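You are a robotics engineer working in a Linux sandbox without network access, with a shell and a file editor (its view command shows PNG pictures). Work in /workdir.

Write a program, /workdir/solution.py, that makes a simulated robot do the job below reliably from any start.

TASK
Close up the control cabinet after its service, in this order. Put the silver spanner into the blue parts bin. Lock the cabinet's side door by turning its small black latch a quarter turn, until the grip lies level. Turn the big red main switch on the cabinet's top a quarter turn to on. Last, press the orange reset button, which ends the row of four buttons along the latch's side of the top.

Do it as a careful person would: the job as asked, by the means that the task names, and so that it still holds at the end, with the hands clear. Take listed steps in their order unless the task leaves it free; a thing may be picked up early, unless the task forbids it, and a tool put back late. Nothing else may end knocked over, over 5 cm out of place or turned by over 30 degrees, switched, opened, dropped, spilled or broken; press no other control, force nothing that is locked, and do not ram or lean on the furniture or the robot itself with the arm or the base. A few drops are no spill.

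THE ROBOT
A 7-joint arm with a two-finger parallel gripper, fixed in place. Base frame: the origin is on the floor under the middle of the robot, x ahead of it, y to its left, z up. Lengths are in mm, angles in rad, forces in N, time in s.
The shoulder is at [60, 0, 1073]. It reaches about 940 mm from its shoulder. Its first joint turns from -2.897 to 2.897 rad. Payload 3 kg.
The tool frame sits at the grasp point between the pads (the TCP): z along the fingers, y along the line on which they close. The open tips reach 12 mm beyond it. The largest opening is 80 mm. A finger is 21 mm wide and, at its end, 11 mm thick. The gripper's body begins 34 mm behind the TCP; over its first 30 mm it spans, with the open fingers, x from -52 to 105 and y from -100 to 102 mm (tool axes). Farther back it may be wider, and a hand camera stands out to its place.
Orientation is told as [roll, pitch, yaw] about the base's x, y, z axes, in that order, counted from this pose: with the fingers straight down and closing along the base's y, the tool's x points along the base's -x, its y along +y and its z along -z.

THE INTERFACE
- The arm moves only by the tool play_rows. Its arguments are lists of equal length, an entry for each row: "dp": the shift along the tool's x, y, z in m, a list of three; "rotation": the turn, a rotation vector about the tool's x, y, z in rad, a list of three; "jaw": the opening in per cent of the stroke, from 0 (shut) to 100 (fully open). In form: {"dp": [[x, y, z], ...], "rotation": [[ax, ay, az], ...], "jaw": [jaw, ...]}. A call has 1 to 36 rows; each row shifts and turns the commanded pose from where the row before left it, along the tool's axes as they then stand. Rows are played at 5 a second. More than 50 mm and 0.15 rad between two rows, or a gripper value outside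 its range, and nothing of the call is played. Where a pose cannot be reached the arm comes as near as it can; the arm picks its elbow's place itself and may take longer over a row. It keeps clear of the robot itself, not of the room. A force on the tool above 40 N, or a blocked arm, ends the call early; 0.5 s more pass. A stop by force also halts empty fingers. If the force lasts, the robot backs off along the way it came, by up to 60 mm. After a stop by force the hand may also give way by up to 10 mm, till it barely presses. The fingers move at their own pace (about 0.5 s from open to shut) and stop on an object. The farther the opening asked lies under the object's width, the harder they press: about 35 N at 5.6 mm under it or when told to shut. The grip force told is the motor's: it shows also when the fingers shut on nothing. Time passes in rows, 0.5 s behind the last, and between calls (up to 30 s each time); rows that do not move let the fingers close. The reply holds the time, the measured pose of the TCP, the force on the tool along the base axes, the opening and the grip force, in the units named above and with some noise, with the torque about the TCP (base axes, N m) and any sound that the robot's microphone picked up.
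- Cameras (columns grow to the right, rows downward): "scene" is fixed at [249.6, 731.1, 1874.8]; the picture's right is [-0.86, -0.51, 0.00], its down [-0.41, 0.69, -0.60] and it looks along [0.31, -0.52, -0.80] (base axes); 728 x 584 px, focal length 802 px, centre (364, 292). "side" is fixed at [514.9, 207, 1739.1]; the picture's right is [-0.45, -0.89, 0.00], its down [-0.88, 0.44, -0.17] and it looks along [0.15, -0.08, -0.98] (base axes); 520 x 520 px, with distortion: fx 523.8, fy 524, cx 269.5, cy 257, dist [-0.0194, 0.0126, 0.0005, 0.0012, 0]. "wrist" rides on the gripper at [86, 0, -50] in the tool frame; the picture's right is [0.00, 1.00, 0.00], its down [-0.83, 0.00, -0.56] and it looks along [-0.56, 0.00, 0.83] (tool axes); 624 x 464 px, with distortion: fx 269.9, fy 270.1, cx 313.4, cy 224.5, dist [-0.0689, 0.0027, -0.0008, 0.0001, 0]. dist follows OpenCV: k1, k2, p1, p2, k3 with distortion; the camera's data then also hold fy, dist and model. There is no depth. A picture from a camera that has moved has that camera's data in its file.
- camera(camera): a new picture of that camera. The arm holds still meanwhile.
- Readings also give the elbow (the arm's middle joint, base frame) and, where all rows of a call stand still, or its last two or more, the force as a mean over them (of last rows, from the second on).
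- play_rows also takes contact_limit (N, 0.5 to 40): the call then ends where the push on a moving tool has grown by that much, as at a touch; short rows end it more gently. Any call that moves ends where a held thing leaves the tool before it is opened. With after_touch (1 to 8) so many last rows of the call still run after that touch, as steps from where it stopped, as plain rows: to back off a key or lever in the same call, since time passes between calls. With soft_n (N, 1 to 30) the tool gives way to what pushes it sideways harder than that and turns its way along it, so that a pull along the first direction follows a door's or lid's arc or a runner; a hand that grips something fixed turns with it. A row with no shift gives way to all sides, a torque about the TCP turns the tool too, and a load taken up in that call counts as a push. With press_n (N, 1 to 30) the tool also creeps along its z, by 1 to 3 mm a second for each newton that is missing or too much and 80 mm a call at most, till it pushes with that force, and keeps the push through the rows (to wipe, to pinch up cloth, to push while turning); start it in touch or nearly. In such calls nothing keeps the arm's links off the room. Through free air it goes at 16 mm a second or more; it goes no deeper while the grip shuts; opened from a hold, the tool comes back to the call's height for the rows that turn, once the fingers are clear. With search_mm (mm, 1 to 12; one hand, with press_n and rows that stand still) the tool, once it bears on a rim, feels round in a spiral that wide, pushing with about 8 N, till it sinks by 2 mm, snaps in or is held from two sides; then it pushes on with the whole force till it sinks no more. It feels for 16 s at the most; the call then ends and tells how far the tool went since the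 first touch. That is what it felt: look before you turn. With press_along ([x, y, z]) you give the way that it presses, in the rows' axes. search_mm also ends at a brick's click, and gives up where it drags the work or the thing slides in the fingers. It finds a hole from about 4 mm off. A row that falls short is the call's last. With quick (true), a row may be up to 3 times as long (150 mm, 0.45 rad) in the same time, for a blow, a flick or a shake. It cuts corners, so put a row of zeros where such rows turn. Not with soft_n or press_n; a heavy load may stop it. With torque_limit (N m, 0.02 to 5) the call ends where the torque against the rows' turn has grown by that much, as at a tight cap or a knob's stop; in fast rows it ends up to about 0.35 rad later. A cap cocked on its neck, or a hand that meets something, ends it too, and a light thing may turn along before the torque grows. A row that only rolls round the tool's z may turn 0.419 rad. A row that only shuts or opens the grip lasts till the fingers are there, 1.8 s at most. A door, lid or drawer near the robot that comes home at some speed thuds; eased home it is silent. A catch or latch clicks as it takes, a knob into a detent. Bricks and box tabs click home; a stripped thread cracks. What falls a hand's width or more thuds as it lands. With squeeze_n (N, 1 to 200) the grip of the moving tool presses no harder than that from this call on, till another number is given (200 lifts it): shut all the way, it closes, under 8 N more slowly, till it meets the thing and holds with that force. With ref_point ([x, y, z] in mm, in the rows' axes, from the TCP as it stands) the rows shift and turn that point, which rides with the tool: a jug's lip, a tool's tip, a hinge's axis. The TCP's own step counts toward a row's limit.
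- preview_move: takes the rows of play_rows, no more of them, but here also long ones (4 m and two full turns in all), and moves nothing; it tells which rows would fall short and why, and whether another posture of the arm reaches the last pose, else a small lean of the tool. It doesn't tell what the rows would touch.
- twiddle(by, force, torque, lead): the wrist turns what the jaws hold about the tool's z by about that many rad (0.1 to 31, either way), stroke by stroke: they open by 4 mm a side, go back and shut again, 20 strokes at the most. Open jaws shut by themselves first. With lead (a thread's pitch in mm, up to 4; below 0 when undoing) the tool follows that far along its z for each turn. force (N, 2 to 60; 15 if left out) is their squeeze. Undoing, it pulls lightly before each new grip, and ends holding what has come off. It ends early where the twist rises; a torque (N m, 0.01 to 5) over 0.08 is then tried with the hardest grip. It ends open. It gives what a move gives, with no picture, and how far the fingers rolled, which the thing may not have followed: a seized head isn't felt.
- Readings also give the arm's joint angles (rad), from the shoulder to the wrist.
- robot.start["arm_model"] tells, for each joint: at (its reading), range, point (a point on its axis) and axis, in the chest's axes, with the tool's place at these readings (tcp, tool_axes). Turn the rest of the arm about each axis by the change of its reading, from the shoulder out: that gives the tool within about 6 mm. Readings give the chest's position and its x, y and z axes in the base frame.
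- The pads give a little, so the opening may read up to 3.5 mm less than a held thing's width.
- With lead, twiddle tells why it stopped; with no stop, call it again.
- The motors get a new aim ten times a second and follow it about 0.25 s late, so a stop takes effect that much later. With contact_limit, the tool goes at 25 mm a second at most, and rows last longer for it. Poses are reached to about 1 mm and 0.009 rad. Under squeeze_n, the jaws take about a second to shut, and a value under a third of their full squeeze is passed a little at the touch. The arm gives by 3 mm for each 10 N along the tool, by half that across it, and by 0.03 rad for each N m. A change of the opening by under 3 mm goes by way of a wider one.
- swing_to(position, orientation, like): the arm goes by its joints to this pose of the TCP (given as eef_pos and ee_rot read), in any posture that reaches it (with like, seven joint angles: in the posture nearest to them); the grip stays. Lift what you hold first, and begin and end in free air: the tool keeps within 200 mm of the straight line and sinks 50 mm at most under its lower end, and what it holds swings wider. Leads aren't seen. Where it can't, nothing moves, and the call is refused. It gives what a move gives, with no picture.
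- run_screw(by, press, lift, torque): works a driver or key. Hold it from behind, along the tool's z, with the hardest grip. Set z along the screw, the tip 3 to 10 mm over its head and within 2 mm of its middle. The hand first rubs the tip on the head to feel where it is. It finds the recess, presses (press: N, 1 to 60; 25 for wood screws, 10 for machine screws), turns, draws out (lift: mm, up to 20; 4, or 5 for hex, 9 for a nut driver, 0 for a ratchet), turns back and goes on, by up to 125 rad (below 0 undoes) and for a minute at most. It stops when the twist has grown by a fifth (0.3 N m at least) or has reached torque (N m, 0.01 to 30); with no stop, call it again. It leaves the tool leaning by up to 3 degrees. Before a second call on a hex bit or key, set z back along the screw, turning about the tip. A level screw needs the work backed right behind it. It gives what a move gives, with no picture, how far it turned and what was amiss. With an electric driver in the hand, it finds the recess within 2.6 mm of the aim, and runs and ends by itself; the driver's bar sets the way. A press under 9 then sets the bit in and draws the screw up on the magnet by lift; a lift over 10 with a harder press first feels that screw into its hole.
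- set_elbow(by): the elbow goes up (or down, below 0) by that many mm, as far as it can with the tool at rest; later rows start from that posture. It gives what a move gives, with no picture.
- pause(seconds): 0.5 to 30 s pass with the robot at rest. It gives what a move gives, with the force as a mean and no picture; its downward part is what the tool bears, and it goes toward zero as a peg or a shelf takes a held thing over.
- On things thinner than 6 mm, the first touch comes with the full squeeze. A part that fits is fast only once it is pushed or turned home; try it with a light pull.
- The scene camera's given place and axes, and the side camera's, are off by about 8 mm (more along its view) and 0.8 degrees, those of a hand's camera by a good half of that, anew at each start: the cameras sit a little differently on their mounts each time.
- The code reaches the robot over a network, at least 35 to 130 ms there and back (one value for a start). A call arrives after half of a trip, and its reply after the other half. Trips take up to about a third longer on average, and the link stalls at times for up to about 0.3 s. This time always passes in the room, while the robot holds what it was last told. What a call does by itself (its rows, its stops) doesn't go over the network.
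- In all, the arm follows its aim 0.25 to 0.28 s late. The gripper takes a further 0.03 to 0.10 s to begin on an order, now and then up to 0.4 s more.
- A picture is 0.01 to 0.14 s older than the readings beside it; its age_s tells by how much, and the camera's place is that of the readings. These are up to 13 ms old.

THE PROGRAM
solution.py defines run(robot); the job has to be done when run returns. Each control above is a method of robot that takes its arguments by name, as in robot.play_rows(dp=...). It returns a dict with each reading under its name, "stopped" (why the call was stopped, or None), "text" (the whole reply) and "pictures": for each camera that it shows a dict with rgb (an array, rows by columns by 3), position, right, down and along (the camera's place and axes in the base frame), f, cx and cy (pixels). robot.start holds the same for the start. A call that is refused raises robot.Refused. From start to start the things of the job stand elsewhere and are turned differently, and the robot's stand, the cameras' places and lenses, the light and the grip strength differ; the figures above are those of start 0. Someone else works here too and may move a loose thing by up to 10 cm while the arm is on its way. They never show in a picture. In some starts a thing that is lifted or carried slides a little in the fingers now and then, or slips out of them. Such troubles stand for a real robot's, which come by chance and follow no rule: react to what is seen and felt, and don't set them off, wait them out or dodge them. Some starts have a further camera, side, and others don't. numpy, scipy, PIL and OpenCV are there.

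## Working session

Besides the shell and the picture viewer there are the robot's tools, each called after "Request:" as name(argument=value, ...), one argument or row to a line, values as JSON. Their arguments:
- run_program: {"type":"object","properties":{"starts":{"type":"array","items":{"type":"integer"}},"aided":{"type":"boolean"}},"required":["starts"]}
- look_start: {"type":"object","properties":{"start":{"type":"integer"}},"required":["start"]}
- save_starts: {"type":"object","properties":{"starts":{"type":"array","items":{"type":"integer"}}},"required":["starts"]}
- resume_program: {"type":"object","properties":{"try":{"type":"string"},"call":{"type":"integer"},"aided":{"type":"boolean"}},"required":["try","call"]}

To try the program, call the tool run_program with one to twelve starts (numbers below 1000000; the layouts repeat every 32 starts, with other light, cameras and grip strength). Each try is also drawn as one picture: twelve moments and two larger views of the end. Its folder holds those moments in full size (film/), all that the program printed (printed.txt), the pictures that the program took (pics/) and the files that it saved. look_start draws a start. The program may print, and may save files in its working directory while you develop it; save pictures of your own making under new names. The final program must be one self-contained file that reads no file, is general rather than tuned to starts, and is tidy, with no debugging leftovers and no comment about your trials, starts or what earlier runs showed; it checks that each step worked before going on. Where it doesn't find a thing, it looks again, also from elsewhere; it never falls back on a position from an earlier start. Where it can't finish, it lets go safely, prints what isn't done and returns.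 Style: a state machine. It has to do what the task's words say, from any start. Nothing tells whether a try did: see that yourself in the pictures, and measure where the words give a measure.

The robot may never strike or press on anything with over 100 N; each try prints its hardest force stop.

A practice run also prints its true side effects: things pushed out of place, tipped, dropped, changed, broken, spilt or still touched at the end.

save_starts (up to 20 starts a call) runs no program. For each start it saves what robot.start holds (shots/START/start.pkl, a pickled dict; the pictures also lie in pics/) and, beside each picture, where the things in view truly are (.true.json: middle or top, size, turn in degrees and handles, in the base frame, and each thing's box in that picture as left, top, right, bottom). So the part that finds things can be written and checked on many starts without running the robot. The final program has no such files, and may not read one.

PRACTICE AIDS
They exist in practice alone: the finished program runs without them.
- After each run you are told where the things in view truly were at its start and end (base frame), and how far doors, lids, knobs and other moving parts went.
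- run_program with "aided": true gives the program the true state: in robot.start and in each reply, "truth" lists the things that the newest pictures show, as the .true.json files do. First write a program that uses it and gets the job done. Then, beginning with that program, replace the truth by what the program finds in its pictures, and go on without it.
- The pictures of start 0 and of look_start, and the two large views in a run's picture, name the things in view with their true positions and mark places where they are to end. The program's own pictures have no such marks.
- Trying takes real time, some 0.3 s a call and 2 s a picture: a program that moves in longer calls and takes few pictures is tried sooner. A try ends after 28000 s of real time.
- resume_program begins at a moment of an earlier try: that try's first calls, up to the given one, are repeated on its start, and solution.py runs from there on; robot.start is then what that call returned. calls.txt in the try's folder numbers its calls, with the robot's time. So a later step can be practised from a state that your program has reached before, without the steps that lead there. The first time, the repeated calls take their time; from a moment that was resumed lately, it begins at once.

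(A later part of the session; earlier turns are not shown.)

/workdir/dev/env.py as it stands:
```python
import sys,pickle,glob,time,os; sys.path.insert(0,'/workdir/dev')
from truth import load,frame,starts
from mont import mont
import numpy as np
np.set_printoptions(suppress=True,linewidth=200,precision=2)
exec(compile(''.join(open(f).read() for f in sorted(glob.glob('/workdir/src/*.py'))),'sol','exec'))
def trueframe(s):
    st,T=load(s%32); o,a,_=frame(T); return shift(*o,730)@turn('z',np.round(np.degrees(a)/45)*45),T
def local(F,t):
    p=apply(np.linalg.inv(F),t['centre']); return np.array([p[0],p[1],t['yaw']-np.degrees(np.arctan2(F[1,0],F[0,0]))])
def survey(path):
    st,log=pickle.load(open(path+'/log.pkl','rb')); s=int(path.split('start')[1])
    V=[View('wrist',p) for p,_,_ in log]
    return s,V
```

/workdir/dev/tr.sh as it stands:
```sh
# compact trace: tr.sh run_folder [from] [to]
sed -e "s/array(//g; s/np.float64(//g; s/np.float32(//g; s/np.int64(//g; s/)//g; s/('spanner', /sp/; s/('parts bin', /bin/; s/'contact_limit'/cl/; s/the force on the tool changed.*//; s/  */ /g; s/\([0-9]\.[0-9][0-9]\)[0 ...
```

```bash
cd /workdir; cat src/f_job.py; cat dev/harness.py
```

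```text
# ---------------------------------------------------------------- the job

class State(Enum):
    FIND_CABINET = auto()
    CALIBRATE = auto()
    SURVEY = auto()
    INSPECT = auto()
    CHOOSE = auto()
    DRAG = auto()
    SLIDE_BIN = auto()
    GRASP = auto()
    STOW = auto()
    CHECK_BIN = auto()
    RETURN_BIN = auto()
    REACH_LATCH = auto()
    TURN_LATCH = auto()
    REACH_SWITCH = auto()
    TURN_SWITCH = auto()
    PRESS_RESET = auto()
    DONE = auto()


MOST_TRIES = {State.SURVEY: 16, State.INSPECT: 12, State.CHOOSE: 16, State.DRAG: 8, State.GRASP: 10, State.STOW: 12,
              State.CHECK_BIN: 16}
STEPS = ["put the spanner into the bin", "lock the door", "turn the main switch on", "press the reset button"]

# Hand poses (x, y, z, yaw, lean) from which the camera sees the panel, and the free end of the top.
PANEL_VIEWS = [(0, 20, 250, 100, 0), (-30, 40, 215, 45, -20), (-70, 100, 230, -10, 5)]
SURVEY_VIEWS = [(-10, 110, 220, 60, 20), (-110, 290, 310, 25, 15), (-10, 230, 350, 85, 10)]


LATCH_OPENING, DOOR_GAP = 48, shift(x=-28)
OVER_SWITCH, SWITCH_OPENING = SWITCH.face @ shift(z=-50), 48


class LatchPoses:
    """Poses at the latch, with the fingers one over the other and the wrist leaning away from the robot's body."""

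    def __init__(self, lean):
        self.orientation = turn("z", -lean) @ LATCH.face @ turn("z", 90)
        self.orientation[:3, 3] = 0
        self.pinching = shift(*apply(LATCH.face, (0, 0, 15 - tip_height(lean)))) @ self.orientation
        self.before = shift(y=10) @ DOOR_GAP @ self.on_wing(-25)
        self.above = raised(self.before, 240)

    def on_wing(self, angle):
        """The corner of the upper pad on the latch's upper wing, when that stands at this angle."""
        point = apply(LATCH.face @ turn("z", angle), (16, -LATCH_HALF_WIDTH, 7))
        return shift(*point) @ self.orientation @ shift(-10.5, LATCH_OPENING / 2, -12)


class Job:
    def __init__(self, robot):
        self.robot, self.arm = robot, Arm(robot)
        self.tries, self.steps_done = Counter(), 0
        self.mount = np.zeros(6)
        self.views = []
        self.bin = self.spanner = self.plan = self.held = self.latch = None
        self.leads = []
        self.bin_slid = np.zeros(3)
        self.failed_looks, self.failed_poses = 0, []

    def run(self):
        state = State.FIND_CABINET
        try:
            while state is not State.DONE:
                self.tries[state] += 1
                if self.tries[state] > MOST_TRIES.get(state, 4):
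                    raise Unfinished(f"{state.name} keeps failing")
                print(state.name)
                state = getattr(self, state.name.lower())()
            print("The cabinet is closed up.")
        except (Unfinished, self.robot.Refused) as reason:
            print(f"Stopped: {reason}. Not done: {'; '.join(STEPS[self.steps_done:])}.")
            self.let_go()

    def let_go(self):
        """Lays a held spanner back where it was picked up, and lifts the hand clear."""
        with contextlib.suppress(self.robot.Refused):
            if self.holding():
                self.travel(self.plan.pose)
                self.arm.move(shift(z=2) @ self.plan.pose, contact_limit=4)
            self.arm.grip(GRASP_OPENING)
            if self.tries[State.CALIBRATE] and self.arm.pose[2, 3] > 0:
                self.rise()

    # ---- moving and looking

    def holding(self):
        return self.held is not None and self.arm.opening > 3.5

    def rise(self, height=SAFE_HEIGHT):
        pose = self.arm.pose
        return pose[2, 3] > height - 5 or self.arm.move(raised(pose, height), step=25)

    def travel(self, goal):
        """Goes to a pose high over the top: by the joints when empty, along a level way when holding."""
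        if self.holding():
            way = self.arm.carry(goal)
            way[:, 2, 3] = np.maximum(way[:, 2, 3], self.carry_heights(way))
            return self.arm.follow([pose for a, b in zip([self.arm.pose, *way], way) for pose in between(a, b, 25, 0.14)])
        joints = self.arm.posture(goal)
        return joints is not None and self.rise() and self.arm.swing(goal, joints)

    def carry_heights(self, poses):
        """For each pose, the TCP's height at which the held spanner and the hand pass over the bin."""
        points = np.concatenate([apply(self.held, SPANNER_POINTS), HAND_POINTS])
        return BIN_HEIGHT + 30 - (poses[:, 2, :3] @ points.T).min(1)

    def toward_robot(self, point):
        way = (apply(np.linalg.inv(self.arm.frame), self.arm.model.shoulder) - point) * [1, 1, 0]
        return way / np.linalg.norm(way)

    def look(self):
        view = View(self.robot.camera(camera="wrist")["pictures"]["wrist"])
        view.place(self.arm.frame, self.mount)
        return view

    def look_from(self, pose, attempt=0):
        """A picture from that pose, or from as near to it as the arm gets; on later attempts from beside it."""
        pose = shift(30 * np.sin(2 * attempt), 30 * np.sin(4 * attempt), 15 * min(attempt, 2)) @ pose @ turn(
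            "z", 15 * np.sin(2 * attempt))
        inward = self.toward_robot(pose[:3, 3])
        for pull in range(0, 400, 20):
            if self.arm.posture(shift(*inward * pull) @ pose) is not None:
                self.travel(shift(*inward * pull) @ pose)
                break
        return self.look()

    def look_down_at(self, place, height):
        point = place * [1, 1, 0]
        inward = self.toward_robot(point)
        facing = np.degrees(np.arctan2(inward[1], inward[0]))
        return self.look_from(hand_pose(*(point + 70 * inward)[:2], height, facing - 25, -25), self.failed_looks)

    def unmoved(self, spanner=True):
        """Whether a new picture agrees with where the things were last seen, as far as it shows them."""
        view = self.look()
        if bin_gone(view, self.bin):
            return False
        if spanner and self.spanner.outline is LYING_FLAT:
            sighting = find_spanner([view], self.bin, near=self.spanner.place)
            return sighting.share < 0.25 or sighting.fit > 0.4
        return True

    def come_down(self, pose, opening, spanner=True):
        """Brings the hand to just over the pose, and makes sure on the way that nothing has been moved."""
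        self.arm.jaw = opening
        return (self.travel(raised(pose)) and self.unmoved(spanner)
                and self.arm.move(shift(z=60) @ pose, contact_limit=5) and self.unmoved(spanner)
                and self.arm.move(shift(z=7) @ pose, contact_limit=5))

    def touch(self, pose, higher):
        """Creeps down onto the surface that the pose lies on, which may be that much higher. False if not felt."""
        self.arm.move(shift(z=-4) @ pose, step=1.2, contact_limit=3)
        return bool(self.arm.reading["stopped"]) and -3.5 < self.arm.pose[2, 3] - pose[2, 3] < higher

    # ---- states: finding things

    def find_cabinet(self):
        def pictures():
            if self.tries[State.FIND_CABINET] == 1:
                yield from (picture for _, picture in sorted(self.robot.start["pictures"].items(), reverse=True))
            x, y, z = self.robot.start["eef_pos"]
            for change in (0, 40, -40, -80, 80):
                bearing = np.degrees(np.arctan2(y, x)) + change
                self.arm.frame = np.eye(4)
                pose = turn("z", bearing) @ hand_pose(480, 0, z, 0, 10 * self.tries[State.FIND_CABINET] - 5)
                if (joints := self.arm.posture(pose)) is not None and self.arm.swing(pose, joints):
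                    for name in ("wrist", "scene"):
                        yield self.robot.camera(camera=name)["pictures"][name]

        for picture in pictures():
            if found := spot_cabinet(View(picture)):
                self.arm.frame = found[0]
                return State.CALIBRATE
        return State.FIND_CABINET

    def calibrate(self):
        for pose in PANEL_VIEWS:
            self.views.append(self.look_from(hand_pose(*pose), self.tries[State.CALIBRATE] - 1))
            if len(self.views) == 1:
                found = spot_cabinet(self.views[0])
                self.arm.frame = self.arm.frame @ found[0] if found else self.arm.frame
        result = calibrate(self.views, self.arm.frame)
        if result is None:
            return State.CALIBRATE if any(map(spot_cabinet, self.views)) else State.FIND_CABINET
        self.arm.frame, self.mount = result
        self.views = self.views[-3:]
        return State.SURVEY

    def survey(self):
        poses = SURVEY_VIEWS if self.views else PANEL_VIEWS[::2] + SURVEY_VIEWS
        attempt = self.failed_looks + len(self.failed_poses)
        views = self.views + [self.look_from(hand_pose(*pose), attempt) for pose in poses]
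        self.views = []
        self.bin = find_bin(views)
        if self.bin is None:
            self.note_failed_look("the bin")
            return State.SURVEY
        sighting = find_spanner(views, self.bin)
        if sighting.fit > 0.55 and sighting.share > 0.45:
            return self.spanner_seen(sighting)
        singles = sorted((find_spanner([view], self.bin) for view in views), key=lambda s: -s.fit * s.share)
        self.leads = [lead.place for lead in (sighting, *singles)]
        return State.INSPECT

    def inspect(self):
        """Looks straight down at the likeliest places, where the spanner may also stand on its edge."""
        visited = []
        for lead in self.leads:
            if all(np.hypot(*(lead - place)[:2]) > 30 for place in visited):
                visited.append(lead)
                view = self.look_down_at(lead, SAFE_HEIGHT)
                for outline in (LYING_FLAT, ON_EDGE):
                    sighting = find_spanner([view], self.bin, outline)
                    if sighting.fit > 0.6 and sighting.share > 0.5:
                        return self.spanner_seen(sighting)
        self.note_failed_look("the spanner")
        return State.CHECK_BIN

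    def note_failed_look(self, thing):
        self.failed_looks += 1
        if self.failed_looks > 4:
            raise Unfinished(f"{thing} is not to be seen")

    def spanner_seen(self, sighting):
        """If the spanner lies where it lay before, the last approach is not to be repeated."""
        if self.spanner is not None and abs(sighting.place - self.spanner.place).max() < 8:
            self.failed_poses.append(self.plan.pose)
        else:
            self.failed_poses = []
        self.spanner, self.failed_looks = sighting, 0
        return State.CHOOSE

    # ---- states: the spanner

    def choose(self):
        self.plan = plan_for(self.arm, self.bin, self.spanner.place, self.failed_poses)
        if self.plan is None:
            raise Unfinished("the hand cannot get at the spanner or the bin")
        return self.plan.action

    def drag(self):
        pose, way = self.plan.pose, self.plan.shift
        higher = 6 if self.spanner.outline is LYING_FLAT else 22
        dragged = self.come_down(shift(z=higher) @ pose, 0) and self.touch(pose, higher) and self.arm.move(
            shift(*way) @ self.arm.pose, step=5, press_n=6, press_along=(-pose[2, :3]).tolist())
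        self.rise()
        if dragged:
            view = self.look_from(hand_pose(*(self.spanner.place + way)[:2] - [10, 40], SAFE_HEIGHT, 65))
            sighting = find_spanner([view], self.bin)
            if sighting.fit > 0.6 and sighting.share > 0.6:
                return self.spanner_seen(sighting)
        return State.SURVEY

    def slide(self, plan):
        """Slides the bin by its rim."""
        pose = plan.pose
        if self.come_down(shift(z=25) @ pose, RELEASE_OPENING, spanner=False) and self.arm.move(pose, contact_limit=4):
            self.arm.grip(0, squeeze_n=15)
            if self.arm.opening > 1:
                before = self.arm.pose
                self.arm.move(shift(*plan.shift) @ before, step=8, contact_limit=10)
                slid = difference(before, self.arm.pose)[0] * [1, 1, 0]
                self.bin, self.bin_slid = self.bin + slid, self.bin_slid + slid
            self.arm.grip(RELEASE_OPENING)
        self.rise()

    def slide_bin(self):
        self.slide(self.plan)
        return State.SURVEY

    def grasp(self):
        pose = self.plan.pose
        if self.come_down(pose, GRASP_OPENING) and self.touch(pose, 3.5) and self.unmoved():
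            self.arm.move(shift(z=-0.7) @ self.arm.pose)
            self.arm.grip(0, squeeze_n=14)
            if 3.5 < self.arm.opening < 20:
                self.held = np.linalg.inv(self.arm.pose) @ flat(*self.spanner.place)
                return State.STOW
            self.arm.grip(GRASP_OPENING)
        self.rise()
        return State.SURVEY

    def stow(self):
        arm = self.arm
        releases = (planner.release(self.held, arm.pose)[0] for planner in planners(arm, self.bin, self.failed_poses))
        goal = next((pose for pose in releases if pose is not None), None)
        if goal is None:
            raise Unfinished("the bin is out of reach")
        if self.travel(shift(z=40) @ goal) and self.holding() and self.unmoved(spanner=False):
            arm.move(goal, contact_limit=4)
        if self.holding() and distance(arm.pose, goal) > 15:
            self.failed_poses.append(goal)
            place = find_bin([self.look_from(hand_pose(*pose), self.tries[State.STOW] - 1) for pose in SURVEY_VIEWS[1:]])
            self.bin = self.bin if place is None else place
            return State.STOW
        self.held = self.spanner = None
        arm.grip(RELEASE_OPENING)
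        return State.CHECK_BIN

    def check_bin(self):
        view = self.look_down_at(self.bin, 270)
        place, fit, _ = fit_bin([view], self.bin)
        if fit > 0.5 and spanner_in_bin(view, place):
            self.bin, self.steps_done = place, 1
            return State.RETURN_BIN
        return State.SURVEY

    def return_bin(self):
        if np.linalg.norm(self.bin_slid) < 15:
            return State.REACH_LATCH
        plan = Planner(self.arm, self.bin, 8).rim_grip(-self.bin_slid)
        if plan is None:
            raise Unfinished("the bin cannot be slid back to its place")
        self.slide(plan)
        return State.CHECK_BIN

    # ---- states: the controls

    def reach_latch(self):
        arm = self.arm
        choices = [poses for poses in map(LatchPoses, (33, 25, 18, 10, 0))
                   if all(arm.model.beside(arm.frame @ pose) is not None for pose in (poses.before, poses.above))]
        self.latch = (choices + [LatchPoses(0)] * 4)[self.tries[State.REACH_LATCH] - 1]
        joints = arm.model.beside(arm.frame @ self.latch.above)
        if joints is None:
            raise Unfinished("the latch is out of reach")
        arm.jaw = LATCH_OPENING
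        if self.travel(hand_pose(-100, 0, 300, 20)) and arm.swing(self.latch.above, joints):
            if arm.move(self.latch.before):
                return State.TURN_LATCH
            arm.move(self.latch.above)
        return State.REACH_LATCH

    def turn_latch(self):
        """Unless the grip is seen to lie level, walks its upper wing round with one finger and pinches it level."""
        arm, poses = self.arm, self.latch
        angle = read_grip(self.look(), LATCH)
        if angle is not None and abs(angle - 90) < 5:
            self.steps_done = 2
            arm.move(poses.above)
            return State.REACH_SWITCH
        arc = [poses.on_wing(angle) for angle in range(-25, 71, 5)]
        if (arm.move(DOOR_GAP @ arc[0]) and arm.move(arc[0], contact_limit=6) and arm.follow(arc[1:], contact_limit=10)
                and arm.move(poses.pinching, contact_limit=6)):
            arm.grip(0, squeeze_n=15)
            arm.grip(LATCH_OPENING)
        arm.move(DOOR_GAP @ arm.pose)
        arm.move(poses.before)
        return State.TURN_LATCH

    def reach_switch(self):
        self.arm.jaw = SWITCH_OPENING
        arrived = self.travel(raised(OVER_SWITCH, 280)) and self.arm.move(OVER_SWITCH)
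        return State.TURN_SWITCH if arrived else State.REACH_SWITCH

    def turn_switch(self):
        """Unless the handle is seen to stand at on, grips it and turns it there."""
        arm = self.arm
        angle = read_grip(self.look(), SWITCH)
        if angle is not None and abs(angle - 90) < 8:
            self.steps_done = 3
            return State.PRESS_RESET
        start, holding = turn("z", 0 if angle is None or angle < 8 else angle), SWITCH.face @ shift(z=3)
        if arm.move(OVER_SWITCH @ start) and arm.move(holding @ start, contact_limit=6):
            arm.grip(0, squeeze_n=25)
            if 9 < arm.opening < 20:
                arm.move(holding @ turn("z", 91), angle=0.07, torque_limit=1.2)
            arm.grip(SWITCH_OPENING)
        arm.move(raised(arm.pose, OVER_SWITCH[2, 3]))
        return State.TURN_SWITCH

    def press_reset(self):
        arm, clicks = self.arm, self.arm.clicks
        touching = shift(z=tip_height(0)) @ hand_pose(*RESET_BUTTON, 20)
        arm.jaw = 0
        if (self.travel(raised(touching)) and arm.move(shift(z=35) @ touching)
                and arm.move(shift(z=5) @ touching, contact_limit=4)):
            arm.move(shift(z=-8) @ touching, step=0.8, contact_limit=8)
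        self.rise()
        if arm.clicks == clicks:
            return State.PRESS_RESET
        self.steps_done = 4
        return State.DONE


def run(robot):
    Job(robot).run()


# ======== development harness
import pickle as _pk, sys as _sys
_LOG=[]; _LAST={}; _OUT=open('trace.txt','w'); _print=print; _brief=[]
def print(*a): _print(*a,file=_OUT,flush=True); _brief.append(' '.join(map(str,a)))
def _t(*a): _print('     ',*a,file=_OUT,flush=True)
np.set_printoptions(suppress=True,linewidth=200,precision=2)
class _Robot:
    def __init__(s,r): s.r=r; s.start=r.start; s.Refused=r.Refused; s.job=None
    def __getattr__(s,name):
        def call(**kw):
            try: r=getattr(s.r,name)(**kw)
            except s.r.Refused as e: _t('REFUSED',name,e); _brief.append('REFUSED'); raise
            J=s.job
            if name=='camera':
                T={t['name']:t for t in r.get('truth',[])}; F=J.arm.frame; out=[]
                for n in('spanner','parts bin'):
                    if n in T: out.append((n,np.append(apply(np.linalg.inv(F),T[n]['centre']),[T[n]['yaw']-np.degrees(np.arctan2(F[1,0],F[0,0])),T[n]['tilt']]).round()))
                for n in('spanner','parts bin'):
                    if n in T:
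                        c=np.array(T[n]['centre']); k=_LAST.get(n,c); _LAST[n]=c
                        if np.linalg.norm(c-k)>6 and (n!='spanner' or J.held is None): out.append(f' MOVED {n} {(c-k).round()}'); _brief.append(f'[{n[-3:]}{np.linalg.norm(c-k):.0f}]')
                _LOG.append(dict(state=[b for b in _brief if b.isupper() and b not in('SHORT','THUD','REFUSED')][-1],caller=_sys._getframe(2).f_code.co_name,pic=r['pictures'][kw['camera']],truth=T,frame=F,mount=J.mount,bin=J.bin,spanner=J.spanner and J.spanner.place,pose=J.arm.pose,held=J.held))
                _t('pic',len(_LOG)-1,*out)
            elif name=='preview_move': _t('preview',r.get('would fall short'))
            else:
                p=np.linalg.inv(J.arm.frame)@measured_pose(r); T={t['name']:t for t in r.get('truth',[])}; ex=''
                if J.held is not None and 'spanner' in T:
                    c=apply(np.linalg.inv(measured_pose(r)),T['spanner']['centre']); ex=f"inhand {c.round()} vs {apply(J.held,[0,0,4]).round()} tilt {T['spanner']['tilt']} vs {np.degrees(np.arccos(np.clip((p@J.held)[2,2],-1,1))):.0f}"
                for n in('spanner','parts bin'):
                    if n in T:
                        c=np.array(T[n]['centre']); k=_LAST.get(n,c); _LAST[n]=c
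                        if np.linalg.norm(c-k)>6 and (n!='spanner' or J.held is None): ex+=f' MOVED {n} {(c-k).round()}'; _brief.append(f'[{n[-3:]}{np.linalg.norm(c-k):.0f}]')
                skip=('mean f','time_s','eef_pos','ee_rot','ft_','opening','grip_force','joint','elbow','chest')
                _t(name[:5],len(kw.get('dp',[])),{k:v for k,v in kw.items() if k in('contact_limit','press_n','torque_limit','squeeze_n')} or '',p[:3,3].round(1),'F',r['ft_force'],'T',round(float(np.linalg.norm(r['ft_torque'])),2),'open',r['opening'],*(['G',r['grip_force']] if r['grip_force']>3 else []),'q',np.round(r['joint angles'],1),'t',r['time_s'],[l[:130] for l in r['text'].split('\n') if not l.startswith(skip)] or '',ex)
                if 'thud' in r['text']: _brief.append('THUD')
                if 'out of reach' in r['text']: _brief.append('SHORT')
            return r
        return call
def _spy(name,fmt=lambda r:r):
    f=globals()[name]
    def g(*a,**k):
        r=f(*a,**k)
        if _sys._getframe(1).f_code.co_name!='<genexpr>': _t(name,fmt(r))
        return r
    globals()[name]=g
for _n in('find_bin','bin_gone','spanner_in_bin','read_grip'): _spy(_n)
_spy('find_spanner',lambda s:(s.place,s.outline.height,round(float(s.fit),2),round(float(s.share),2)))
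_spy('plan_for',lambda p:p and (p.action.name,p.pose[:3,3],p.pose[:3,2],p.shift))
def run(robot):
    if 'arm_model' not in robot.start: robot.start['arm_model']=_pk.load(open('/workdir/shots/0/start.pkl','rb'))['arm_model']; _print('no model')
    r=_Robot(robot); r.job=Job(r)
    try: r.job.run()
    finally:
        _pk.dump(_LOG,open('log.pkl','wb')); _print(' '.join(_brief).replace('FIND_CABINET CALIBRATE SURVEY CHOOSE','..').replace('RETURN_BIN REACH_LATCH TURN_LATCH TURN_LATCH REACH_SWITCH TURN_SWITCH TURN_SWITCH PRESS_RESET The cabinet is closed up.','..ok'))
```

```bash
cd /workdir; cat dev/f.sh; grep -nE '^[A-Z]|find_spanner|MOVED|plan_for|thud|Stopped' runs/024_start29/trace.txt | cut -c1-230 | head -120
```

```text
# f.sh run pattern nth count : filtered trace from nth occurrence of the pattern
sh /workdir/dev/tr.sh /workdir/runs/$1 | sed 's/ q \[[^]]*\]//; s/ T [0-9.]*//; s/ t [0-9.]*//; s/bin\[.*\]$//; s/\["stopped in row.*/STOP/' | grep -v "^ swing\|^ play_ 2 \[\|bin_gone False" | awk "/$2/{c++} c>=$3" | awk '!(/^ pic/ && p==$3$4){print} /^ pic/{p=$3$4}' | head -$4 | cut -c1-${5:-130}
1:FIND_CABINET
2:CALIBRATE
12:SURVEY
23:      find_spanner (array([-21. , 238. , 349.5]), 4.0, 0.62, 1.0)
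24:CHOOSE
25:      plan_for ('DRAG', array([-22.92, 243.43,  20.87]), array([-0.11,  0.32, -0.94]), array([-60, -30,   0]))
26:DRAG
31:      find_spanner (array([-24. , 239. , 349.5]), 4.0, 0.81, 0.95)
32:      play_ 5 {'contact_limit': 5} [-23.1 242.9  86.6] F [0.5, -0.3, -0.2] T 0.03 open 0.1 G 31.4 q [ 0.6  1.1  0.2  1.   0.2  0.9 -1.4] t 49.9   MOVED parts bin [26. 15.  0.]
35:      find_spanner (array([-25., 241., 349.]), 4.0, 0.67, 1.0)
38:      play_ 15 {'press_n': 6} [-82.3 214.   21.2] F [2.0, 0.5, 6.2] T 0.07 open 0.1 G 31.1 q [ 0.6  1.   0.2  1.4  0.2  0.6 -1.4] t 60.2   MOVED spanner [-57. -27.   0.]
44:      find_spanner (array([-80., 211., 349.]), 4.0, 0.77, 0.78)
45:CHOOSE
46:      plan_for ('GRASP', array([-127.12,  220.16,   15.94]), array([ 0.63, -0.12, -0.77]), None)
47:GRASP
52:      find_spanner (array([-79. , 210. , 350.5]), 4.0, 0.76, 0.63)
56:      find_spanner (array([-76. , 209. , 351.5]), 4.0, 0.77, 0.59)
61:      find_spanner (array([-76., 209., 351.]), 4.0, 0.78, 0.57)
65:STOW
68:      play_ 2  [-126.5  220.3   65.2] F [0.2, 0.4, 0.0] T 0.04 open 39.9 q [ 1.2  0.9 -0.4  1.6 -0.8  0.5 -1.3] t 103.9   MOVED spanner [  1.   0. -48.]
70:CHECK_BIN
74:SURVEY
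91:      find_spanner (array([-80., 212., 349.]), 4.0, 0.74, 0.79)
92:CHOOSE
93:      plan_for ('GRASP', array([-91.78, 214.29,  15.64]), array([ 0.49, -0.1 , -0.87]), None)
94:GRASP
99:      find_spanner (array([-76. , 210. , 350.5]), 4.0, 0.73, 0.65)
103:      find_spanner (array([-76. , 211. , 350.5]), 4.0, 0.77, 0.47)
108:      find_spanner (array([-76. , 211. , 350.5]), 4.0, 0.8, 0.39)
112:STOW
113:      play_ 5  [-91.6 215.3 128.4] F [-0.7, -0.4, -0.4] T 0.04 open 0.2 G 25.2 q [ 1.   0.8 -0.2  1.6 -0.6  0.6 -1.6] t 163.6 ['heard: thud', 'stopped in row 5: the held thing left the tool; the commanded pose is now the measu
117:CHECK_BIN
122:SURVEY
139:      find_spanner (array([-81., 394., 106.]), 4.0, 0.28, 0.91)
140:INSPECT
144:      find_spanner (array([ -5., 120., 246.]), 4.0, 0.18, 0.93)
145:      find_spanner (array([-76., 338., 335.]), 16.0, 0.38, 0.46)
149:      find_spanner (array([144. , 126. ,  98.5]), 4.0, 0.28, 0.85)
150:      find_spanner (array([ 51. ,  83. , 357.5]), 16.0, 0.49, 0.64)
154:      find_spanner (array([ 30. , 305. ,  12.5]), 4.0, 0.32, 0.97)
155:      find_spanner (array([ 34., 304., 195.]), 16.0, 0.48, 0.86)
156:CHECK_BIN
161:SURVEY
178:      find_spanner (array([-80., 393., 105.]), 4.0, 0.34, 0.9)
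179:INSPECT
183:      find_spanner (array([-90. , 390. ,  91.5]), 4.0, 0.26, 0.74)
184:      find_spanner (array([-68. , 296. , 110.5]), 16.0, 0.2, 1.0)
188:      find_spanner (array([-95. , 380. , 272.5]), 4.0, 0.26, 0.71)
189:      find_spanner (array([-73. , 320. , 285.5]), 16.0, 0.22, 0.89)
193:      find_spanner (array([ 36., 310.,  13.]), 4.0, 0.42, 0.95)
194:      find_spanner (array([ 23. , 307. , 194.5]), 16.0, 0.54, 0.92)
198:      find_spanner (array([140., 316., 269.]), 4.0, 0.51, 0.68)
199:      find_spanner (array([147., 288.,  87.]), 16.0, 0.56, 0.62)
200:CHECK_BIN
205:SURVEY
222:      find_spanner (array([-82., 401., 105.]), 4.0, 0.34, 0.92)
223:INSPECT
227:      find_spanner (array([-80., 397., 105.]), 4.0, 0.38, 0.89)
228:      find_spanner (array([-87. , 434. , 285.5]), 16.0, 0.42, 0.91)
232:      find_spanner (array([139. , 174. ,  90.5]), 4.0, 0.4, 0.94)
233:      find_spanner (array([145., 173., 274.]), 16.0, 0.64, 0.69)
234:CHOOSE
235:      plan_for None
236:Stopped: the hand cannot get at the spanner or the bin. Not done: put the spanner into the bin; lock the door; turn the main switch on; press the reset button.
```

```bash
cd /workdir; sed -n 12,66p runs/024_start29/trace.txt | cut -c1-250; ls runs/024_start29 runs/024_start29/film
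```

```text
SURVEY
      swing 0  [ -9.1 109.5 220.5] F [0.0, -0.5, 0.2] T 0.08 open 80.0 q [ 0.5  0.6  0.1  1.7  0.2  0.6 -0.6] t 15.0  
      play_ 2  [ -9.9 110.2 220.4] F [0.7, 0.1, 0.6] T 0.04 open 80.0 q [ 0.5  0.6  0.1  1.7  0.2  0.6 -0.6] t 16.0  
      pic 3 ('spanner', array([-21., 240.,   5.,  -9.,   1.])) ('parts bin', array([-28., 417.,  63.,  15.,   0.]))
      swing 0  [-110.5  289.9  310.5] F [0.7, 0.2, 0.0] T 0.03 open 80.0 q [ 0.9  0.7 -0.1  1.3 -0.1  1.   0.5] t 18.6  
      play_ 2  [-110.5  289.9  310.4] F [0.1, -0.7, -0.8] T 0.0 open 80.0 q [ 0.9  0.7 -0.1  1.3 -0.1  1.   0.5] t 19.6  
      pic 4 ('spanner', array([-21., 240.,   5.,  -9.,   1.])) ('parts bin', array([-28., 417.,  63.,  15.,   0.]))
      swing 0  [-24.8 216.4 350.4] F [0.5, 0.5, 0.4] T 0.02 open 80.0 q [ 0.7  0.8  0.1  0.9  0.1  1.3 -0.8] t 22.5  
      play_ 2  [-24.7 216.4 350.2] F [-0.9, -0.5, 0.9] T 0.02 open 80.0 q [ 0.7  0.8  0.1  0.9  0.1  1.3 -0.8] t 23.5  
      pic 5 ('spanner', array([-21., 240.,   5.,  -9.,   1.])) ('parts bin', array([-28., 417.,  63.,  15.,   0.]))
      find_bin [-29.48 414.76  14.64]
      find_spanner (array([-21. , 238. , 349.5]), 4.0, 0.62, 1.0)
CHOOSE
      plan_for ('DRAG', array([-22.92, 243.43,  20.87]), array([-0.11,  0.32, -0.94]), array([-60, -30,   0]))
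DRAG
      swing 0  [-23.2 243.8 215.7] F [-0.2, -1.8, 0.7] T 0.01 open 80.0 q [ 0.6  1.   0.2  1.   0.2  1.1 -1.3] t 42.1  
      play_ 2  [-23.  243.5 215.4] F [-1.0, 0.4, 0.5] T 0.01 open 0.1 G 31.5 q [ 0.6  1.   0.2  1.   0.2  1.1 -1.3] t 43.5  
      pic 6 ('spanner', array([-21., 240.,   5.,  -9.,   1.])) ('parts bin', array([-28., 417.,  63.,  15.,   0.]))
      bin_gone False
      find_spanner (array([-24. , 239. , 349.5]), 4.0, 0.81, 0.95)
      play_ 5 {'contact_limit': 5} [-23.1 242.9  86.6] F [0.5, -0.3, -0.2] T 0.03 open 0.1 G 31.4 q [ 0.6  1.1  0.2  1.   0.2  0.9 -1.4] t 49.9   MOVED parts bin [26. 15.  0.]
      pic 7 ('spanner', array([-21., 240.,   5.,  -9.,   1.])) ('parts bin', array([ -2., 432.,  63.,  15.,   0.]))
      bin_gone False
      find_spanner (array([-25., 241., 349.]), 4.0, 0.67, 1.0)
      play_ 3 {'contact_limit': 5} [-22.7 243.5  33.6] F [-0.3, -0.8, 0.0] T 0.05 open 0.1 G 31.6 q [ 0.6  1.3  0.2  0.9  0.2  0.9 -1.4] t 53.5  
      play_ 16 {'contact_limit': 3} [-22.4 243.2  21.4] F [-0.4, -0.5, 0.0] T 0.03 open 0.1 G 31.9 q [ 0.6  1.3  0.2  0.8  0.2  0.9 -1.4] t 56.6 ["stopped in row 13: the force on the tool changed by as much as was asked; the commanded pose now lies o
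      play_ 15 {'press_n': 6} [-82.3 214.   21.2] F [2.0, 0.5, 6.2] T 0.07 open 0.1 G 31.1 q [ 0.6  1.   0.2  1.4  0.2  0.6 -1.4] t 60.2   MOVED spanner [-57. -27.   0.]
      play_ 9  [-81.9 213.3 211.8] F [-0.7, -0.3, -0.7] T 0.06 open 0.1 G 31.5 q [ 0.5  0.7  0.3  1.5  0.2  0.9 -1.3] t 62.7  
      play_ 2  [-82.  214.9 214.5] F [-0.1, -0.2, 0.0] T 0.03 open 0.1 G 31.4 q [ 0.5  0.7  0.3  1.5  0.2  0.9 -1.3] t 63.7  
      swing 0  [-90.9 167.6 215. ] F [0.8, 0.3, 0.1] T 0.02 open 0.1 G 31.5 q [ 0.7  0.6  0.   1.5 -0.   1.  -0.4] t 65.9  
      play_ 2  [-90.9 167.7 214.8] F [-0.8, -0.5, 0.4] T 0.03 open 0.1 G 31.5 q [ 0.7  0.6  0.   1.5 -0.   1.  -0.4] t 66.9  
      pic 8 ('spanner', array([-78., 212.,   5.,  -9.,   1.])) ('parts bin', array([ -2., 432.,  63.,  15.,   0.]))
      find_spanner (array([-80., 211., 349.]), 4.0, 0.77, 0.78)
CHOOSE
      plan_for ('GRASP', array([-127.12,  220.16,   15.94]), array([ 0.63, -0.12, -0.77]), None)
GRASP
      swing 0  [-127.7  220.6  214.5] F [-0.4, -0.2, -0.7] T 0.04 open 0.1 G 31.4 q [ 1.2  0.6 -0.3  1.7 -0.7  0.7 -1.4] t 76.5  
      play_ 2  [-127.   219.8  214.8] F [-0.3, 0.1, -0.4] T 0.03 open 29.9 q [ 1.2  0.6 -0.3  1.7 -0.7  0.7 -1.4] t 77.7  
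      pic 9 ('spanner', array([-78., 212.,   5.,  -9.,   1.])) ('parts bin', array([ -2., 432.,  63.,  15.,   0.]))
      bin_gone False
      find_spanner (array([-79. , 210. , 350.5]), 4.0, 0.76, 0.63)
      play_ 5 {'contact_limit': 5} [-126.4  220.6   76.2] F [-0.6, 0.4, 0.1] T 0.03 open 29.9 q [ 1.2  0.9 -0.4  1.7 -0.8  0.5 -1.3] t 84.6  
      pic 10 ('spanner', array([-78., 212.,   5.,  -9.,   1.])) ('parts bin', array([ -2., 432.,  63.,  15.,   0.]))
      bin_gone False
      find_spanner (array([-76. , 209. , 351.5]), 4.0, 0.77, 0.59)
      play_ 3 {'contact_limit': 5} [-127.4  220.4   23.5] F [0.2, -0.4, 0.7] T 0.04 open 29.9 q [ 1.2  1.  -0.4  1.6 -0.8  0.5 -1.2] t 87.9  
      play_ 11 {'contact_limit': 3} [-128.2  220.4   16.5] F [0.8, 1.4, -0.1] T 0.02 open 29.9 q [ 1.2  1.  -0.4  1.6 -0.8  0.5 -1.2] t 90.3 ["stopped in row 9: the force on the tool changed by as much as was asked; the commanded pose now lies on the
      pic 11 ('spanner', array([-78., 212.,   5.,  -9.,   1.])) ('parts bin', array([ -2., 432.,  63.,  15.,   0.]))
      bin_gone False
      find_spanner (array([-76., 209., 351.]), 4.0, 0.78, 0.57)
      play_ 2  [-128.   220.2   16.5] F [0.5, -1.5, 3.2] T 0.03 open 30.0 q [ 1.2  1.  -0.4  1.6 -0.8  0.5 -1.2] t 92.0  
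      play_ 2 {'squeeze_n': 14} [-127.3  220.4   16.5] F [1.1, -0.1, 3.5] T 0.04 open 12.0 G 15.0 q [ 1.2  1.  -0.4  1.6 -0.8  0.5 -1.2] t 94.5  
      play_ 2 {'squeeze_n': 14} [-127.3  220.4   16.5] F [0.3, 0.7, 3.4] T 0.04 open 12.0 G 14.6 q [ 1.2  1.  -0.4  1.6 -0.8  0.5 -1.2] t 95.5  
STOW
      play_ 3  [-126.4  220.3   65.2] F [0.5, -0.3, 0.3] T 0.04 open 12.0 G 15.4 q [ 1.2  0.9 -0.4  1.6 -0.8  0.5 -1.3] t 101.6  inhand [30. -2. 41.] vs [30.  0. 41.] tilt 1 vs 0
runs/024_start29:
calls.txt
film
film.png
log.pkl
pics
printed.txt
solution.py
trace.txt

runs/024_start29/film:
00_0s.png
01_19s.png
02_63s.png
03_90s.png
04_108s.png
05_125s.png
06_170s.png
07_225s.png
08_274s.png
09_328s.png
10_406s.png
11_474s.png
```

```bash
cd /workdir; cat dev/x_chaos.py; sed -n '66,72p;104,121p' runs/024_start29/trace.txt | cut -c1-330; cat dev/t_plan.py; cat dev/data.py
```

```text
MOST_TRIES.update({k:v+6 for k,v in MOST_TRIES.items()})
class Job(Job):
    drops=0
    def stow(s):
        if s.drops>=3: return super().stow()
        s.drops+=1; arm=s.arm; rng=np.random.default_rng(int(arm.reading['time_s']*10)); R=Relief(s.bin,8); g=arm.pose
        for k in range(200):
            p=shift(*rng.uniform(-25,25,2),rng.uniform(45,130))@g@turn('x',rng.choice([-1,1])*rng.uniform(20,60)*(1-k/200))
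            way=np.array(between(raised(g,p[2,3]),p,10,.1))
            if R.room(way,HAND_POINTS).min()>5 and arm.posture(p) is not None and on_top(p[:3,3],45): break
        else: p=shift(z=50)@g
        arm.move(raised(g,p[2,3])); arm.move(p); s.held=s.spanner=None; arm.grip(40); s.rise()
        return State.CHECK_BIN
    def survey(s):
        T={t['name']:t for t in s.robot.r.camera(camera='scene')['truth']}
        if 'spanner' in T and s.drops: t=T['spanner']; _brief.append(f"<{apply(np.linalg.inv(s.arm.frame),t['centre']).round()} {t['tilt']}>")
        return super().survey()
    def reach_latch(s): return State.DONE
      play_ 3  [-126.4  220.3   65.2] F [0.5, -0.3, 0.3] T 0.04 open 12.0 G 15.4 q [ 1.2  0.9 -0.4  1.6 -0.8  0.5 -1.3] t 101.6  inhand [30. -2. 41.] vs [30.  0. 41.] tilt 1 vs 0
      play_ 2  [-126.5  220.3   65.2] F [-0.3, -0.6, -0.9] T 0.07 open 12.0 G 14.8 q [ 1.2  0.9 -0.4  1.6 -0.8  0.5 -1.3] t 102.7  inhand [30. -2. 41.] vs [30.  0. 41.] tilt 1 vs 0
      play_ 2  [-126.5  220.3   65.2] F [0.2, 0.4, 0.0] T 0.04 open 39.9 q [ 1.2  0.9 -0.4  1.6 -0.8  0.5 -1.3] t 103.9   MOVED spanner [  1.   0. -48.]
      play_ 7  [-127.1  220.   214.1] F [-0.1, -0.4, 0.1] T 0.03 open 39.9 q [ 1.2  0.6 -0.4  1.7 -0.7  0.7 -1.5] t 105.9  
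CHECK_BIN
      swing 0  [-72.7 359.9 269.5] F [0.1, -0.2, 0.7] T 0.03 open 39.9 q [ 1.   1.  -0.1  0.9 -0.1  0.9 -2.6] t 108.3  
      play_ 2  [-72.9 360.1 269.7] F [0.0, -0.2, -0.2] T 0.04 open 39.9 q [ 1.   1.  -0.1  0.9 -0.1  0.9 -2.6] t 109.3  
      play_ 3 {'contact_limit': 5} [-91.2 214.4  22.2] F [-0.6, 0.9, 0.6] T 0.03 open 30.9 q [ 1.   1.  -0.3  1.5 -0.6  0.5 -1.5] t 153.9  
      play_ 11 {'contact_limit': 3} [-91.5 214.6  16.5] F [0.1, -0.7, -0.5] T 0.02 open 30.9 q [ 1.   1.  -0.3  1.5 -0.6  0.5 -1.5] t 156.1 ["stopped in row 8: the force on the tool changed by as much as was asked; the commanded pose now lies on the row's line, as far alo"] 
      pic 20 ('spanner', array([-76., 213.,   5.,  -9.,   1.])) ('parts bin', array([ -2., 432.,  63.,  15.,   0.]))
      bin_gone False
      find_spanner (array([-76. , 211. , 350.5]), 4.0, 0.8, 0.39)
      play_ 2  [-91.5 214.6  16.5] F [-0.1, -1.0, 2.7] T 0.05 open 30.7 q [ 1.   1.  -0.3  1.5 -0.6  0.5 -1.5] t 157.5  
      play_ 2 {'squeeze_n': 14} [-91.6 214.5  16.4] F [0.5, 0.5, 2.6] T 0.05 open 13.0 G 12.7 q [ 1.   1.  -0.3  1.5 -0.6  0.5 -1.5] t 159.7  
      play_ 2 {'squeeze_n': 14} [-91.6 214.5  16.4] F [-0.1, -0.3, 4.0] T 0.05 open 13.0 G 12.2 q [ 1.   1.  -0.3  1.5 -0.6  0.5 -1.5] t 160.8  
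STOW
      play_ 5  [-91.6 215.3 128.4] F [-0.7, -0.4, -0.4] T 0.04 open 0.2 G 25.2 q [ 1.   0.8 -0.2  1.6 -0.6  0.6 -1.6] t 163.6 ['heard: thud', 'stopped in row 5: the held thing left the tool; the commanded pose is now the measured one'] inhand [-565.   43.  541.] vs [ 4.  0. 16.] tilt 31 vs 0
      play_ 5  [-83.3 199.5 128.4] F [-0.4, 0.5, 1.1] T 0.04 open 0.2 G 25.7 q [ 1.   0.7 -0.3  1.8 -0.7  0.1 -1.6] t 165.2  inhand [-571.  216.  494.] vs [ 4.  0. 16.] tilt 31 vs 18
      play_ 2  [-83.3 199.5 128.3] F [-1.1, -0.1, -0.5] T 0.03 open 39.9 q [ 1.   0.7 -0.3  1.8 -0.7  0.1 -1.6] t 166.5  
      play_ 5  [-83.8 199.2 214.7] F [0.8, 0.1, 0.3] T 0.04 open 39.9 q [ 0.9  0.5 -0.1  1.9 -0.6  0.2 -1.7] t 168.1  
CHECK_BIN
      swing 0  [-72.  344.2 269.7] F [0.2, -0.7, -0.2] T 0.02 open 39.9 q [ 1.   0.9 -0.1  1.  -0.2  0.8 -2.6] t 170.4  
      play_ 2  [-72.  344.1 269.7] F [-0.8, -1.2, -0.3] T 0.01 open 39.9 q [ 1.   0.9 -0.1  1.  -0.2  0.8 -2.6] t 171.4  
      pic 21 ('spanner', array([-314.,  215., -622.,  167.,   31.])) ('parts bin', array([ -2., 432.,  63.,  15.,   0.]))
      spanner_in_bin False
from env import *
class Rb: pass
def setup(s):
    st,_=load(s); F,T=trueframe(s); r=Rb(); r.start=st; arm=Arm(r); arm.frame=F
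    return arm,local(F,T['spanner']),local(F,T['parts bin'])
def yl(p):
    yaw=np.degrees(heading(p)); z=(turn('z',-yaw)@p)[:3,2]; return '%s y%.0f l%.0f r%.0f'%(p[:3,3].round(),yaw,np.degrees(np.arctan2(z[0],-z[2])),np.degrees(np.arcsin(z[1])))
if __name__=='__main__':
  for s in map(int,sys.argv[1:]):
    arm,sp,b=setup(s); t=time.time(); out=[]
    for k in range(3):
        P=plan_for(arm,b,sp)
        if P is None: out.append('NONE'); break
        out.append('%s %s %s'%(P.action.name,yl(P.pose),'' if P.shift is None else P.shift[:2]))
        if P.action==State.GRASP:
            held=np.linalg.inv(P.pose)@flat(*sp); r=Planner(arm,b,10).release(held,P.pose)[0]
            c=(r@held); out.append('REL %s h%.0f low%.0f q7 %.1f>%.1f'%(yl(r),c[2,3],apply(c,SPANNER_POINTS)[:,2].min(),arm.posture(P.pose)[6],arm.posture(r)[6])); break
        if P.action==State.DRAG: sp=sp+P.shift
        else: b=b+P.shift
    print(s,' | '.join(out),round(time.time()-t,1),flush=True)
from env import *
def runs(first=12):
    for d in sorted(glob.glob('/workdir/runs/*')):
        if int(os.path.basename(d)[:3])>=first and os.path.exists(d+'/log.pkl'):
            L=pickle.load(open(d+'/log.pkl','rb'))
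            if len(L)<6 or not isinstance(L[0],dict) or not L[5]['truth']: continue
            F,M=L[-1]['frame'],L[-1]['mount']
            for e in L:
                e['view']=v=View(e['pic']); v.place(F,M); e['F']=F
                for n,k in(('spanner','tsp'),('parts bin','tbin')):
                    e[k]=local(F,e['truth'][n]) if n in e['truth'] else None
                e['spz']=apply(np.linalg.inv(F),e['truth']['spanner']['centre'])[2] if 'spanner' in e['truth'] else None
            yield os.path.basename(d),L
def surveys(L):
    g=[]
    for i,e in enumerate(L):
        if e['caller'] in('look_from',) and e['state'] in('SURVEY','CALIBRATE') or e['state'].startswith('['): pass
    i=0; out=[L[:6]]; i=6
    while i<len(L):
        if L[i]['state']=='SURVEY' and i+5<=len(L): out.append(L[i:i+5]); i+=5
        else: i+=1
    return out
```

```bash
cd /workdir; for d in runs/0{1[0-9],2[0-9]}_*; do f=$d/trace.txt; [ -f $f ] || continue; n=$(grep -c '^STOW' $f); s=$(grep -c 'left the tool' $f); echo -n "$(basename $d):$n/$s "; done; echo; for d in runs/0{1[0-9],2[0-9]}_*; do f=$d/trace.txt; [ -f $f ] || continue; grep -n 'left the tool' $f | while IFS=: read ln rest; do echo "== $d"; head -$ln $f | grep -E "plan_for" | tail -1 | cut -c1-120;  head -$ln $f | grep -E "pic .*spanner" | tail -1| cut -c1-130; sed -n "${ln}p" $f | sed 's/ q \[[^]]*\]//; s/the commanded.*one//' | cut -c1-230; tail -n +$ln $f | grep -E "pic .*spanner" | head -1 | cut -c1-130; done; done
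```

```text
012_start0:1/0 012_start15:1/1 013_start12:1/0 013_start15:1/0 013_start24:2/0 013_start28:0/0 013_start3:4/3 013_start9:1/0 014_start11:0/0 014_start21:0/4 015_start21:0/1 015_start53:0/0 016_start12:1/0 016_start14:1/1 016_start15:1/0 016_start28:1/1 016_start3:1/0 016_start4:1/0 016_start5:1/0 016_start9:1/0 017_start14:0/0 018_start1:1/0 018_start10:1/0 018_start13:1/0 018_start18:1/0 018_start19:1/0 018_start2:1/1 018_start25:1/0 018_start46:1/0 018_start5:1/0 018_start7:1/0 019_start14:0/0 020_start2:0/0 021_start2:0/0 022_start14:1/0 023_start14:0/0 024_start20:4/0 024_start22:4/0 024_start23:4/0 024_start26:4/1 024_start29:2/1 024_start30:4/0 
== runs/012_start15
      plan_for ('GRASP', array([-36.64, 196.76,  13.64]), array([ 0.12,  0.12, -0.98]), None)
      pic 19 ('spanner', array([  12.,  373.,    9., -179.,    1.])) ('parts bin', array([  2., 387.,  63., -90.,   0.]))
      play_ 24 {'torque_limit': 0.8} [-173.9  -22.9 -130. ] F [0.9, 3.2, -0.2] T 0.21 open 16.7 t 162.6 ['stopped in row 5: the held thing left the tool; ']
      pic 20 ('spanner', array([  12.,  373.,    9., -179.,    1.])) ('parts bin', array([  2., 387.,  63., -90.,   0.]))
== runs/013_start3
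      plan_for ('GRASP', array([-15.82, 222.45,  13.64]), array([ 0.14,  0.11, -0.98]), None)
      pic 14 ('spanner', array([  21.,  250.,    4., -142.,    1.])) ('parts bin', array([-31., 403.,  62.,  66.,   0.]))
      play_ 33  [-14.9 223.  151.6] F [-1.4, 0.6, 2.1] T 0.06 open 0.1 t 87.7 ['stopped in row 8: the held thing left the tool; '] inhand [  29. -100.  145.] vs [-46.  -0.  19.] tilt 1 vs 0
      pic 15 ('spanner', array([  45.,  142.,    4., -109.,    1.])) ('parts bin', array([-31., 403.,  62.,  66.,   0.]))
== runs/013_start3
      plan_for ('GRASP', array([28.58, 97.89, 13.64]), array([-0.06, -0.16, -0.98]), None)
      pic 22 ('spanner', array([  45.,  142.,    4., -109.,    1.])) ('parts bin', array([-31., 403.,  62.,  66.,   0.]))
      play_ 32  [29.3 98.2 58.5] F [0.1, 0.8, 2.9] T 0.02 open 0.0 t 139.9 ['stops so far: 1, the hardest at 40 N', 'stopped in row 4: the held thing left the tool; '] inhand [-51. -10.  47.] vs [-48.   1.   4.] tilt 1 vs 0
      pic 23 ('spanner', array([  53.,  134.,    4., -107.,    1.])) ('parts bin', array([-31., 403.,  62.,  66.,   0.]))
== runs/013_start3
      plan_for ('GRASP', array([38.17, 90.35, 13.64]), array([-0.05, -0.17, -0.98]), None)
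      pic 30 ('spanner', array([  53.,  134.,    4., -107.,    1.])) ('parts bin', array([-31., 403.,  62.,  66.,   0.]))
      play_ 31  [39.5 91.3 56.2] F [0.6, 1.0, 1.5] T 0.04 open 0.4 t 193.0 ['stops so far: 1, the hardest at 40 N', 'stopped in row 4: the held thing left the tool; '] inhand [-49. -11.  45.] vs [-49.   0.   2.] tilt 1 vs 0
      pic 31 ('spanner', array([  62.,  127.,    4., -103.,    1.])) ('parts bin', array([-31., 403.,  62.,  66.,   0.]))
== runs/014_start21
      pic 8 ('spanner', array([-11., 173.,  55.,  34.,   1.])) ('parts bin', array([-51., 438.,  62.,  12.,   0.]))
      play_ 2  [-11.4 172.2  62.6] F [-0.4, -0.1, -0.3] T 0.03 open 0.1 G 24.1 t 47.9 ['stopped in row 2: the held thing left the tool; '] inhand [ 3. -8. 59.] vs [-0.  0.  9.] tilt 1 vs 0
      pic 9 ('spanner', array([-14., 180.,   4.,  26.,   1.])) ('parts bin', array([-51., 438.,  62.,  12.,   0.]))
== runs/014_start21
      pic 12 ('spanner', array([ -9., 188.,   4.,  27.,   1.])) ('parts bin', array([-51., 438.,  62.,  12.,   0.]))
      play_ 2  [  6.3 192.6  76.4] F [-0.4, -0.7, 1.0] T 0.05 open 0.0 G 23.9 t 66.6 ['stopped in row 2: the held thing left the tool; '] inhand [-15.  -3.  72.] vs [-24.  -0.   9.] tilt 1 vs 0
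      pic 13 ('spanner', array([ -9., 188.,   4.,  28.,   1.])) ('parts bin', array([-51., 438.,  62.,  12.,   0.]))
== runs/014_start21
      pic 31 ('spanner', array([ -9., 191.,   5.,  31.,   0.])) ('parts bin', array([-51., 438.,  62.,  12.,   0.]))
      play_ 3 {'contact_limit': 5} [ 10.8 202.3  58.4] F [0.8, 0.6, -1.2] T 0.03 open 0.1 G 24.1 t 150.6 ['stopped in row 1: the held thing left the tool; '] inhand [-40.  -0.  44.] vs [-26.   1.   3.] tilt 1 vs 0
      pic 32 ('spanner', array([ -9., 191.,   4.,  31.,   1.])) ('parts bin', array([-51., 438.,  62.,  12.,   0.]))
== runs/014_start21
      pic 39 ('spanner', array([ -8., 196.,  54.,  32.,   1.])) ('parts bin', array([-51., 438.,  62.,  12.,   0.]))
      play_ 2  [ -8.7 194.2  89.3] F [0.1, -1.4, -1.3] T 0.1 open 0.0 G 23.0 t 185.5 ['stopped in row 2: the held thing left the tool; '] inhand [-55.   0.  65.] vs [-8.  0. 10.] tilt 1 vs 0
      pic 40 ('spanner', array([ -9., 194.,   4.,  42.,   1.])) ('parts bin', array([-51., 438.,  62.,  12.,   0.]))
== runs/015_start21
      pic 28 ('spanner', array([-19., 177.,   4.,  35.,   1.])) ('parts bin', array([-52., 438.,  62.,  12.,   0.]))
      play_ 2  [-30.6 161.   63.8] F [0.3, 0.6, 2.0] T 0.02 open 0.2 G 22.3 t 145.9 ['stopped in row 2: the held thing left the tool; '] inhand [19. -6. 60.] vs [24.  0.  7.] tilt 1 vs 0
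      pic 29 ('spanner', array([-19., 177.,   4.,  35.,   1.])) ('parts bin', array([-52., 438.,  62.,  12.,   0.]))
== runs/016_start14
      plan_for ('GRASP', array([-80.98, 170.05,  15.94]), array([ 0.64, -0.03, -0.77]), None)
      pic 11 ('spanner', array([-57., 170.,   5.,  -2.,   1.])) ('parts bin', array([ 60., 305.,  63., -12.,   0.]))
      play_ 31  [-79.9 170.4 172.7] F [0.4, -0.6, 2.0] T 0.13 open 0.0 G 34.2 t 79.8 ['stopped in row 9: the held thing left the tool; '] inhand [-101.    3.  124.] vs [11.  0. 25.] tilt 90 vs 1
      pic 12 ('spanner', array([-79., 170.,  13.,  -4.,  90.])) ('parts bin', array([ 60., 305.,  63., -12.,   0.]))
== runs/016_start28
      plan_for ('GRASP', array([ 31.01, 184.42,  15.94]), array([ 0.64, -0.02, -0.77]), None)
      pic 23 ('spanner', array([-63., 377., 235., -95.,  73.])) ('parts bin', array([-57., 428.,  63., 172.,   0.]))
      play_ 5 {'contact_limit': 4} [-64.6 367.1 126.7] F [0.5, -0.4, -0.6] T 0.04 open 0.2 G 17.8 t 151.8 ['stopped in row 4: the held thing left the tool; '] inhand [-11.  -7. 143.] vs [ 2. -2. 16.] tilt 1 vs 70
      pic 24 ('spanner', array([ -46.,  446.,    8., -101.,    1.])) ('parts bin', array([-57., 428.,  62., 172.,   0.]))
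== runs/018_start2
      plan_for ('GRASP', array([ 40.39, 146.47,  13.64]), array([-0.14, -0.11, -0.98]), None)
      pic 15 ('spanner', array([ 30., 137.,   4., 219.,   1.])) ('parts bin', array([  0., 391.,  62.,  77.,   0.]))
      play_ 23  [-20.  394.9 239.4] F [-0.7, 0.2, -0.9] T 0.02 open 0.0 G 33.1 t 109.9 ['stopped in row 23: the held thing left the tool; '] inhand [-36. 214. 278.] vs [-11.  -0.  11.] tilt 0 vs 49
      pic 16 ('spanner', array([131., 182.,   2., 113.,   0.])) ('parts bin', array([  1., 392.,  62.,  77.,   0.]))
== runs/024_start26
      plan_for ('GRASP', array([113.14, 185.28,  13.64]), array([-0.15,  0.09, -0.98]), None)
      pic 8 ('spanner', array([ 71., 210.,   4., 149.,   1.])) ('parts bin', array([ 16., 368.,  62., -95.,   0.]))
      play_ 4  [112.  185.1  88. ] F [0.3, 0.4, 0.6] T 0.05 open 0.0 t 56.4 ['stopped in row 4: the held thing left the tool; '] inhand [-31.  -0.  91.] vs [-45.   0.  17.] tilt 1 vs 0
      pic 9 ('spanner', array([ 73., 210.,   4., 151.,   1.])) ('parts bin', array([ 16., 368.,  62., -95.,   0.]))
== runs/024_start29
      plan_for ('GRASP', array([-91.78, 214.29,  15.64]), array([ 0.49, -0.1 , -0.87]), None)
      pic 20 ('spanner', array([-76., 213.,   5.,  -9.,   1.])) ('parts bin', array([ -2., 432.,  63.,  15.,   0.]))
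      play_ 5  [-91.6 215.3 128.4] F [-0.7, -0.4, -0.4] T 0.04 open 0.2 G 25.2 t 163.6 ['heard: thud', 'stopped in row 5: the held thing left the tool; '] inhand [-565.   43.  541.] vs [ 4.  0. 16.] tilt 31 vs 0
      pic 21 ('spanner', array([-314.,  215., -622.,  167.,   31.])) ('parts bin', array([ -2., 432.,  63.,  15.,   0.]))
```

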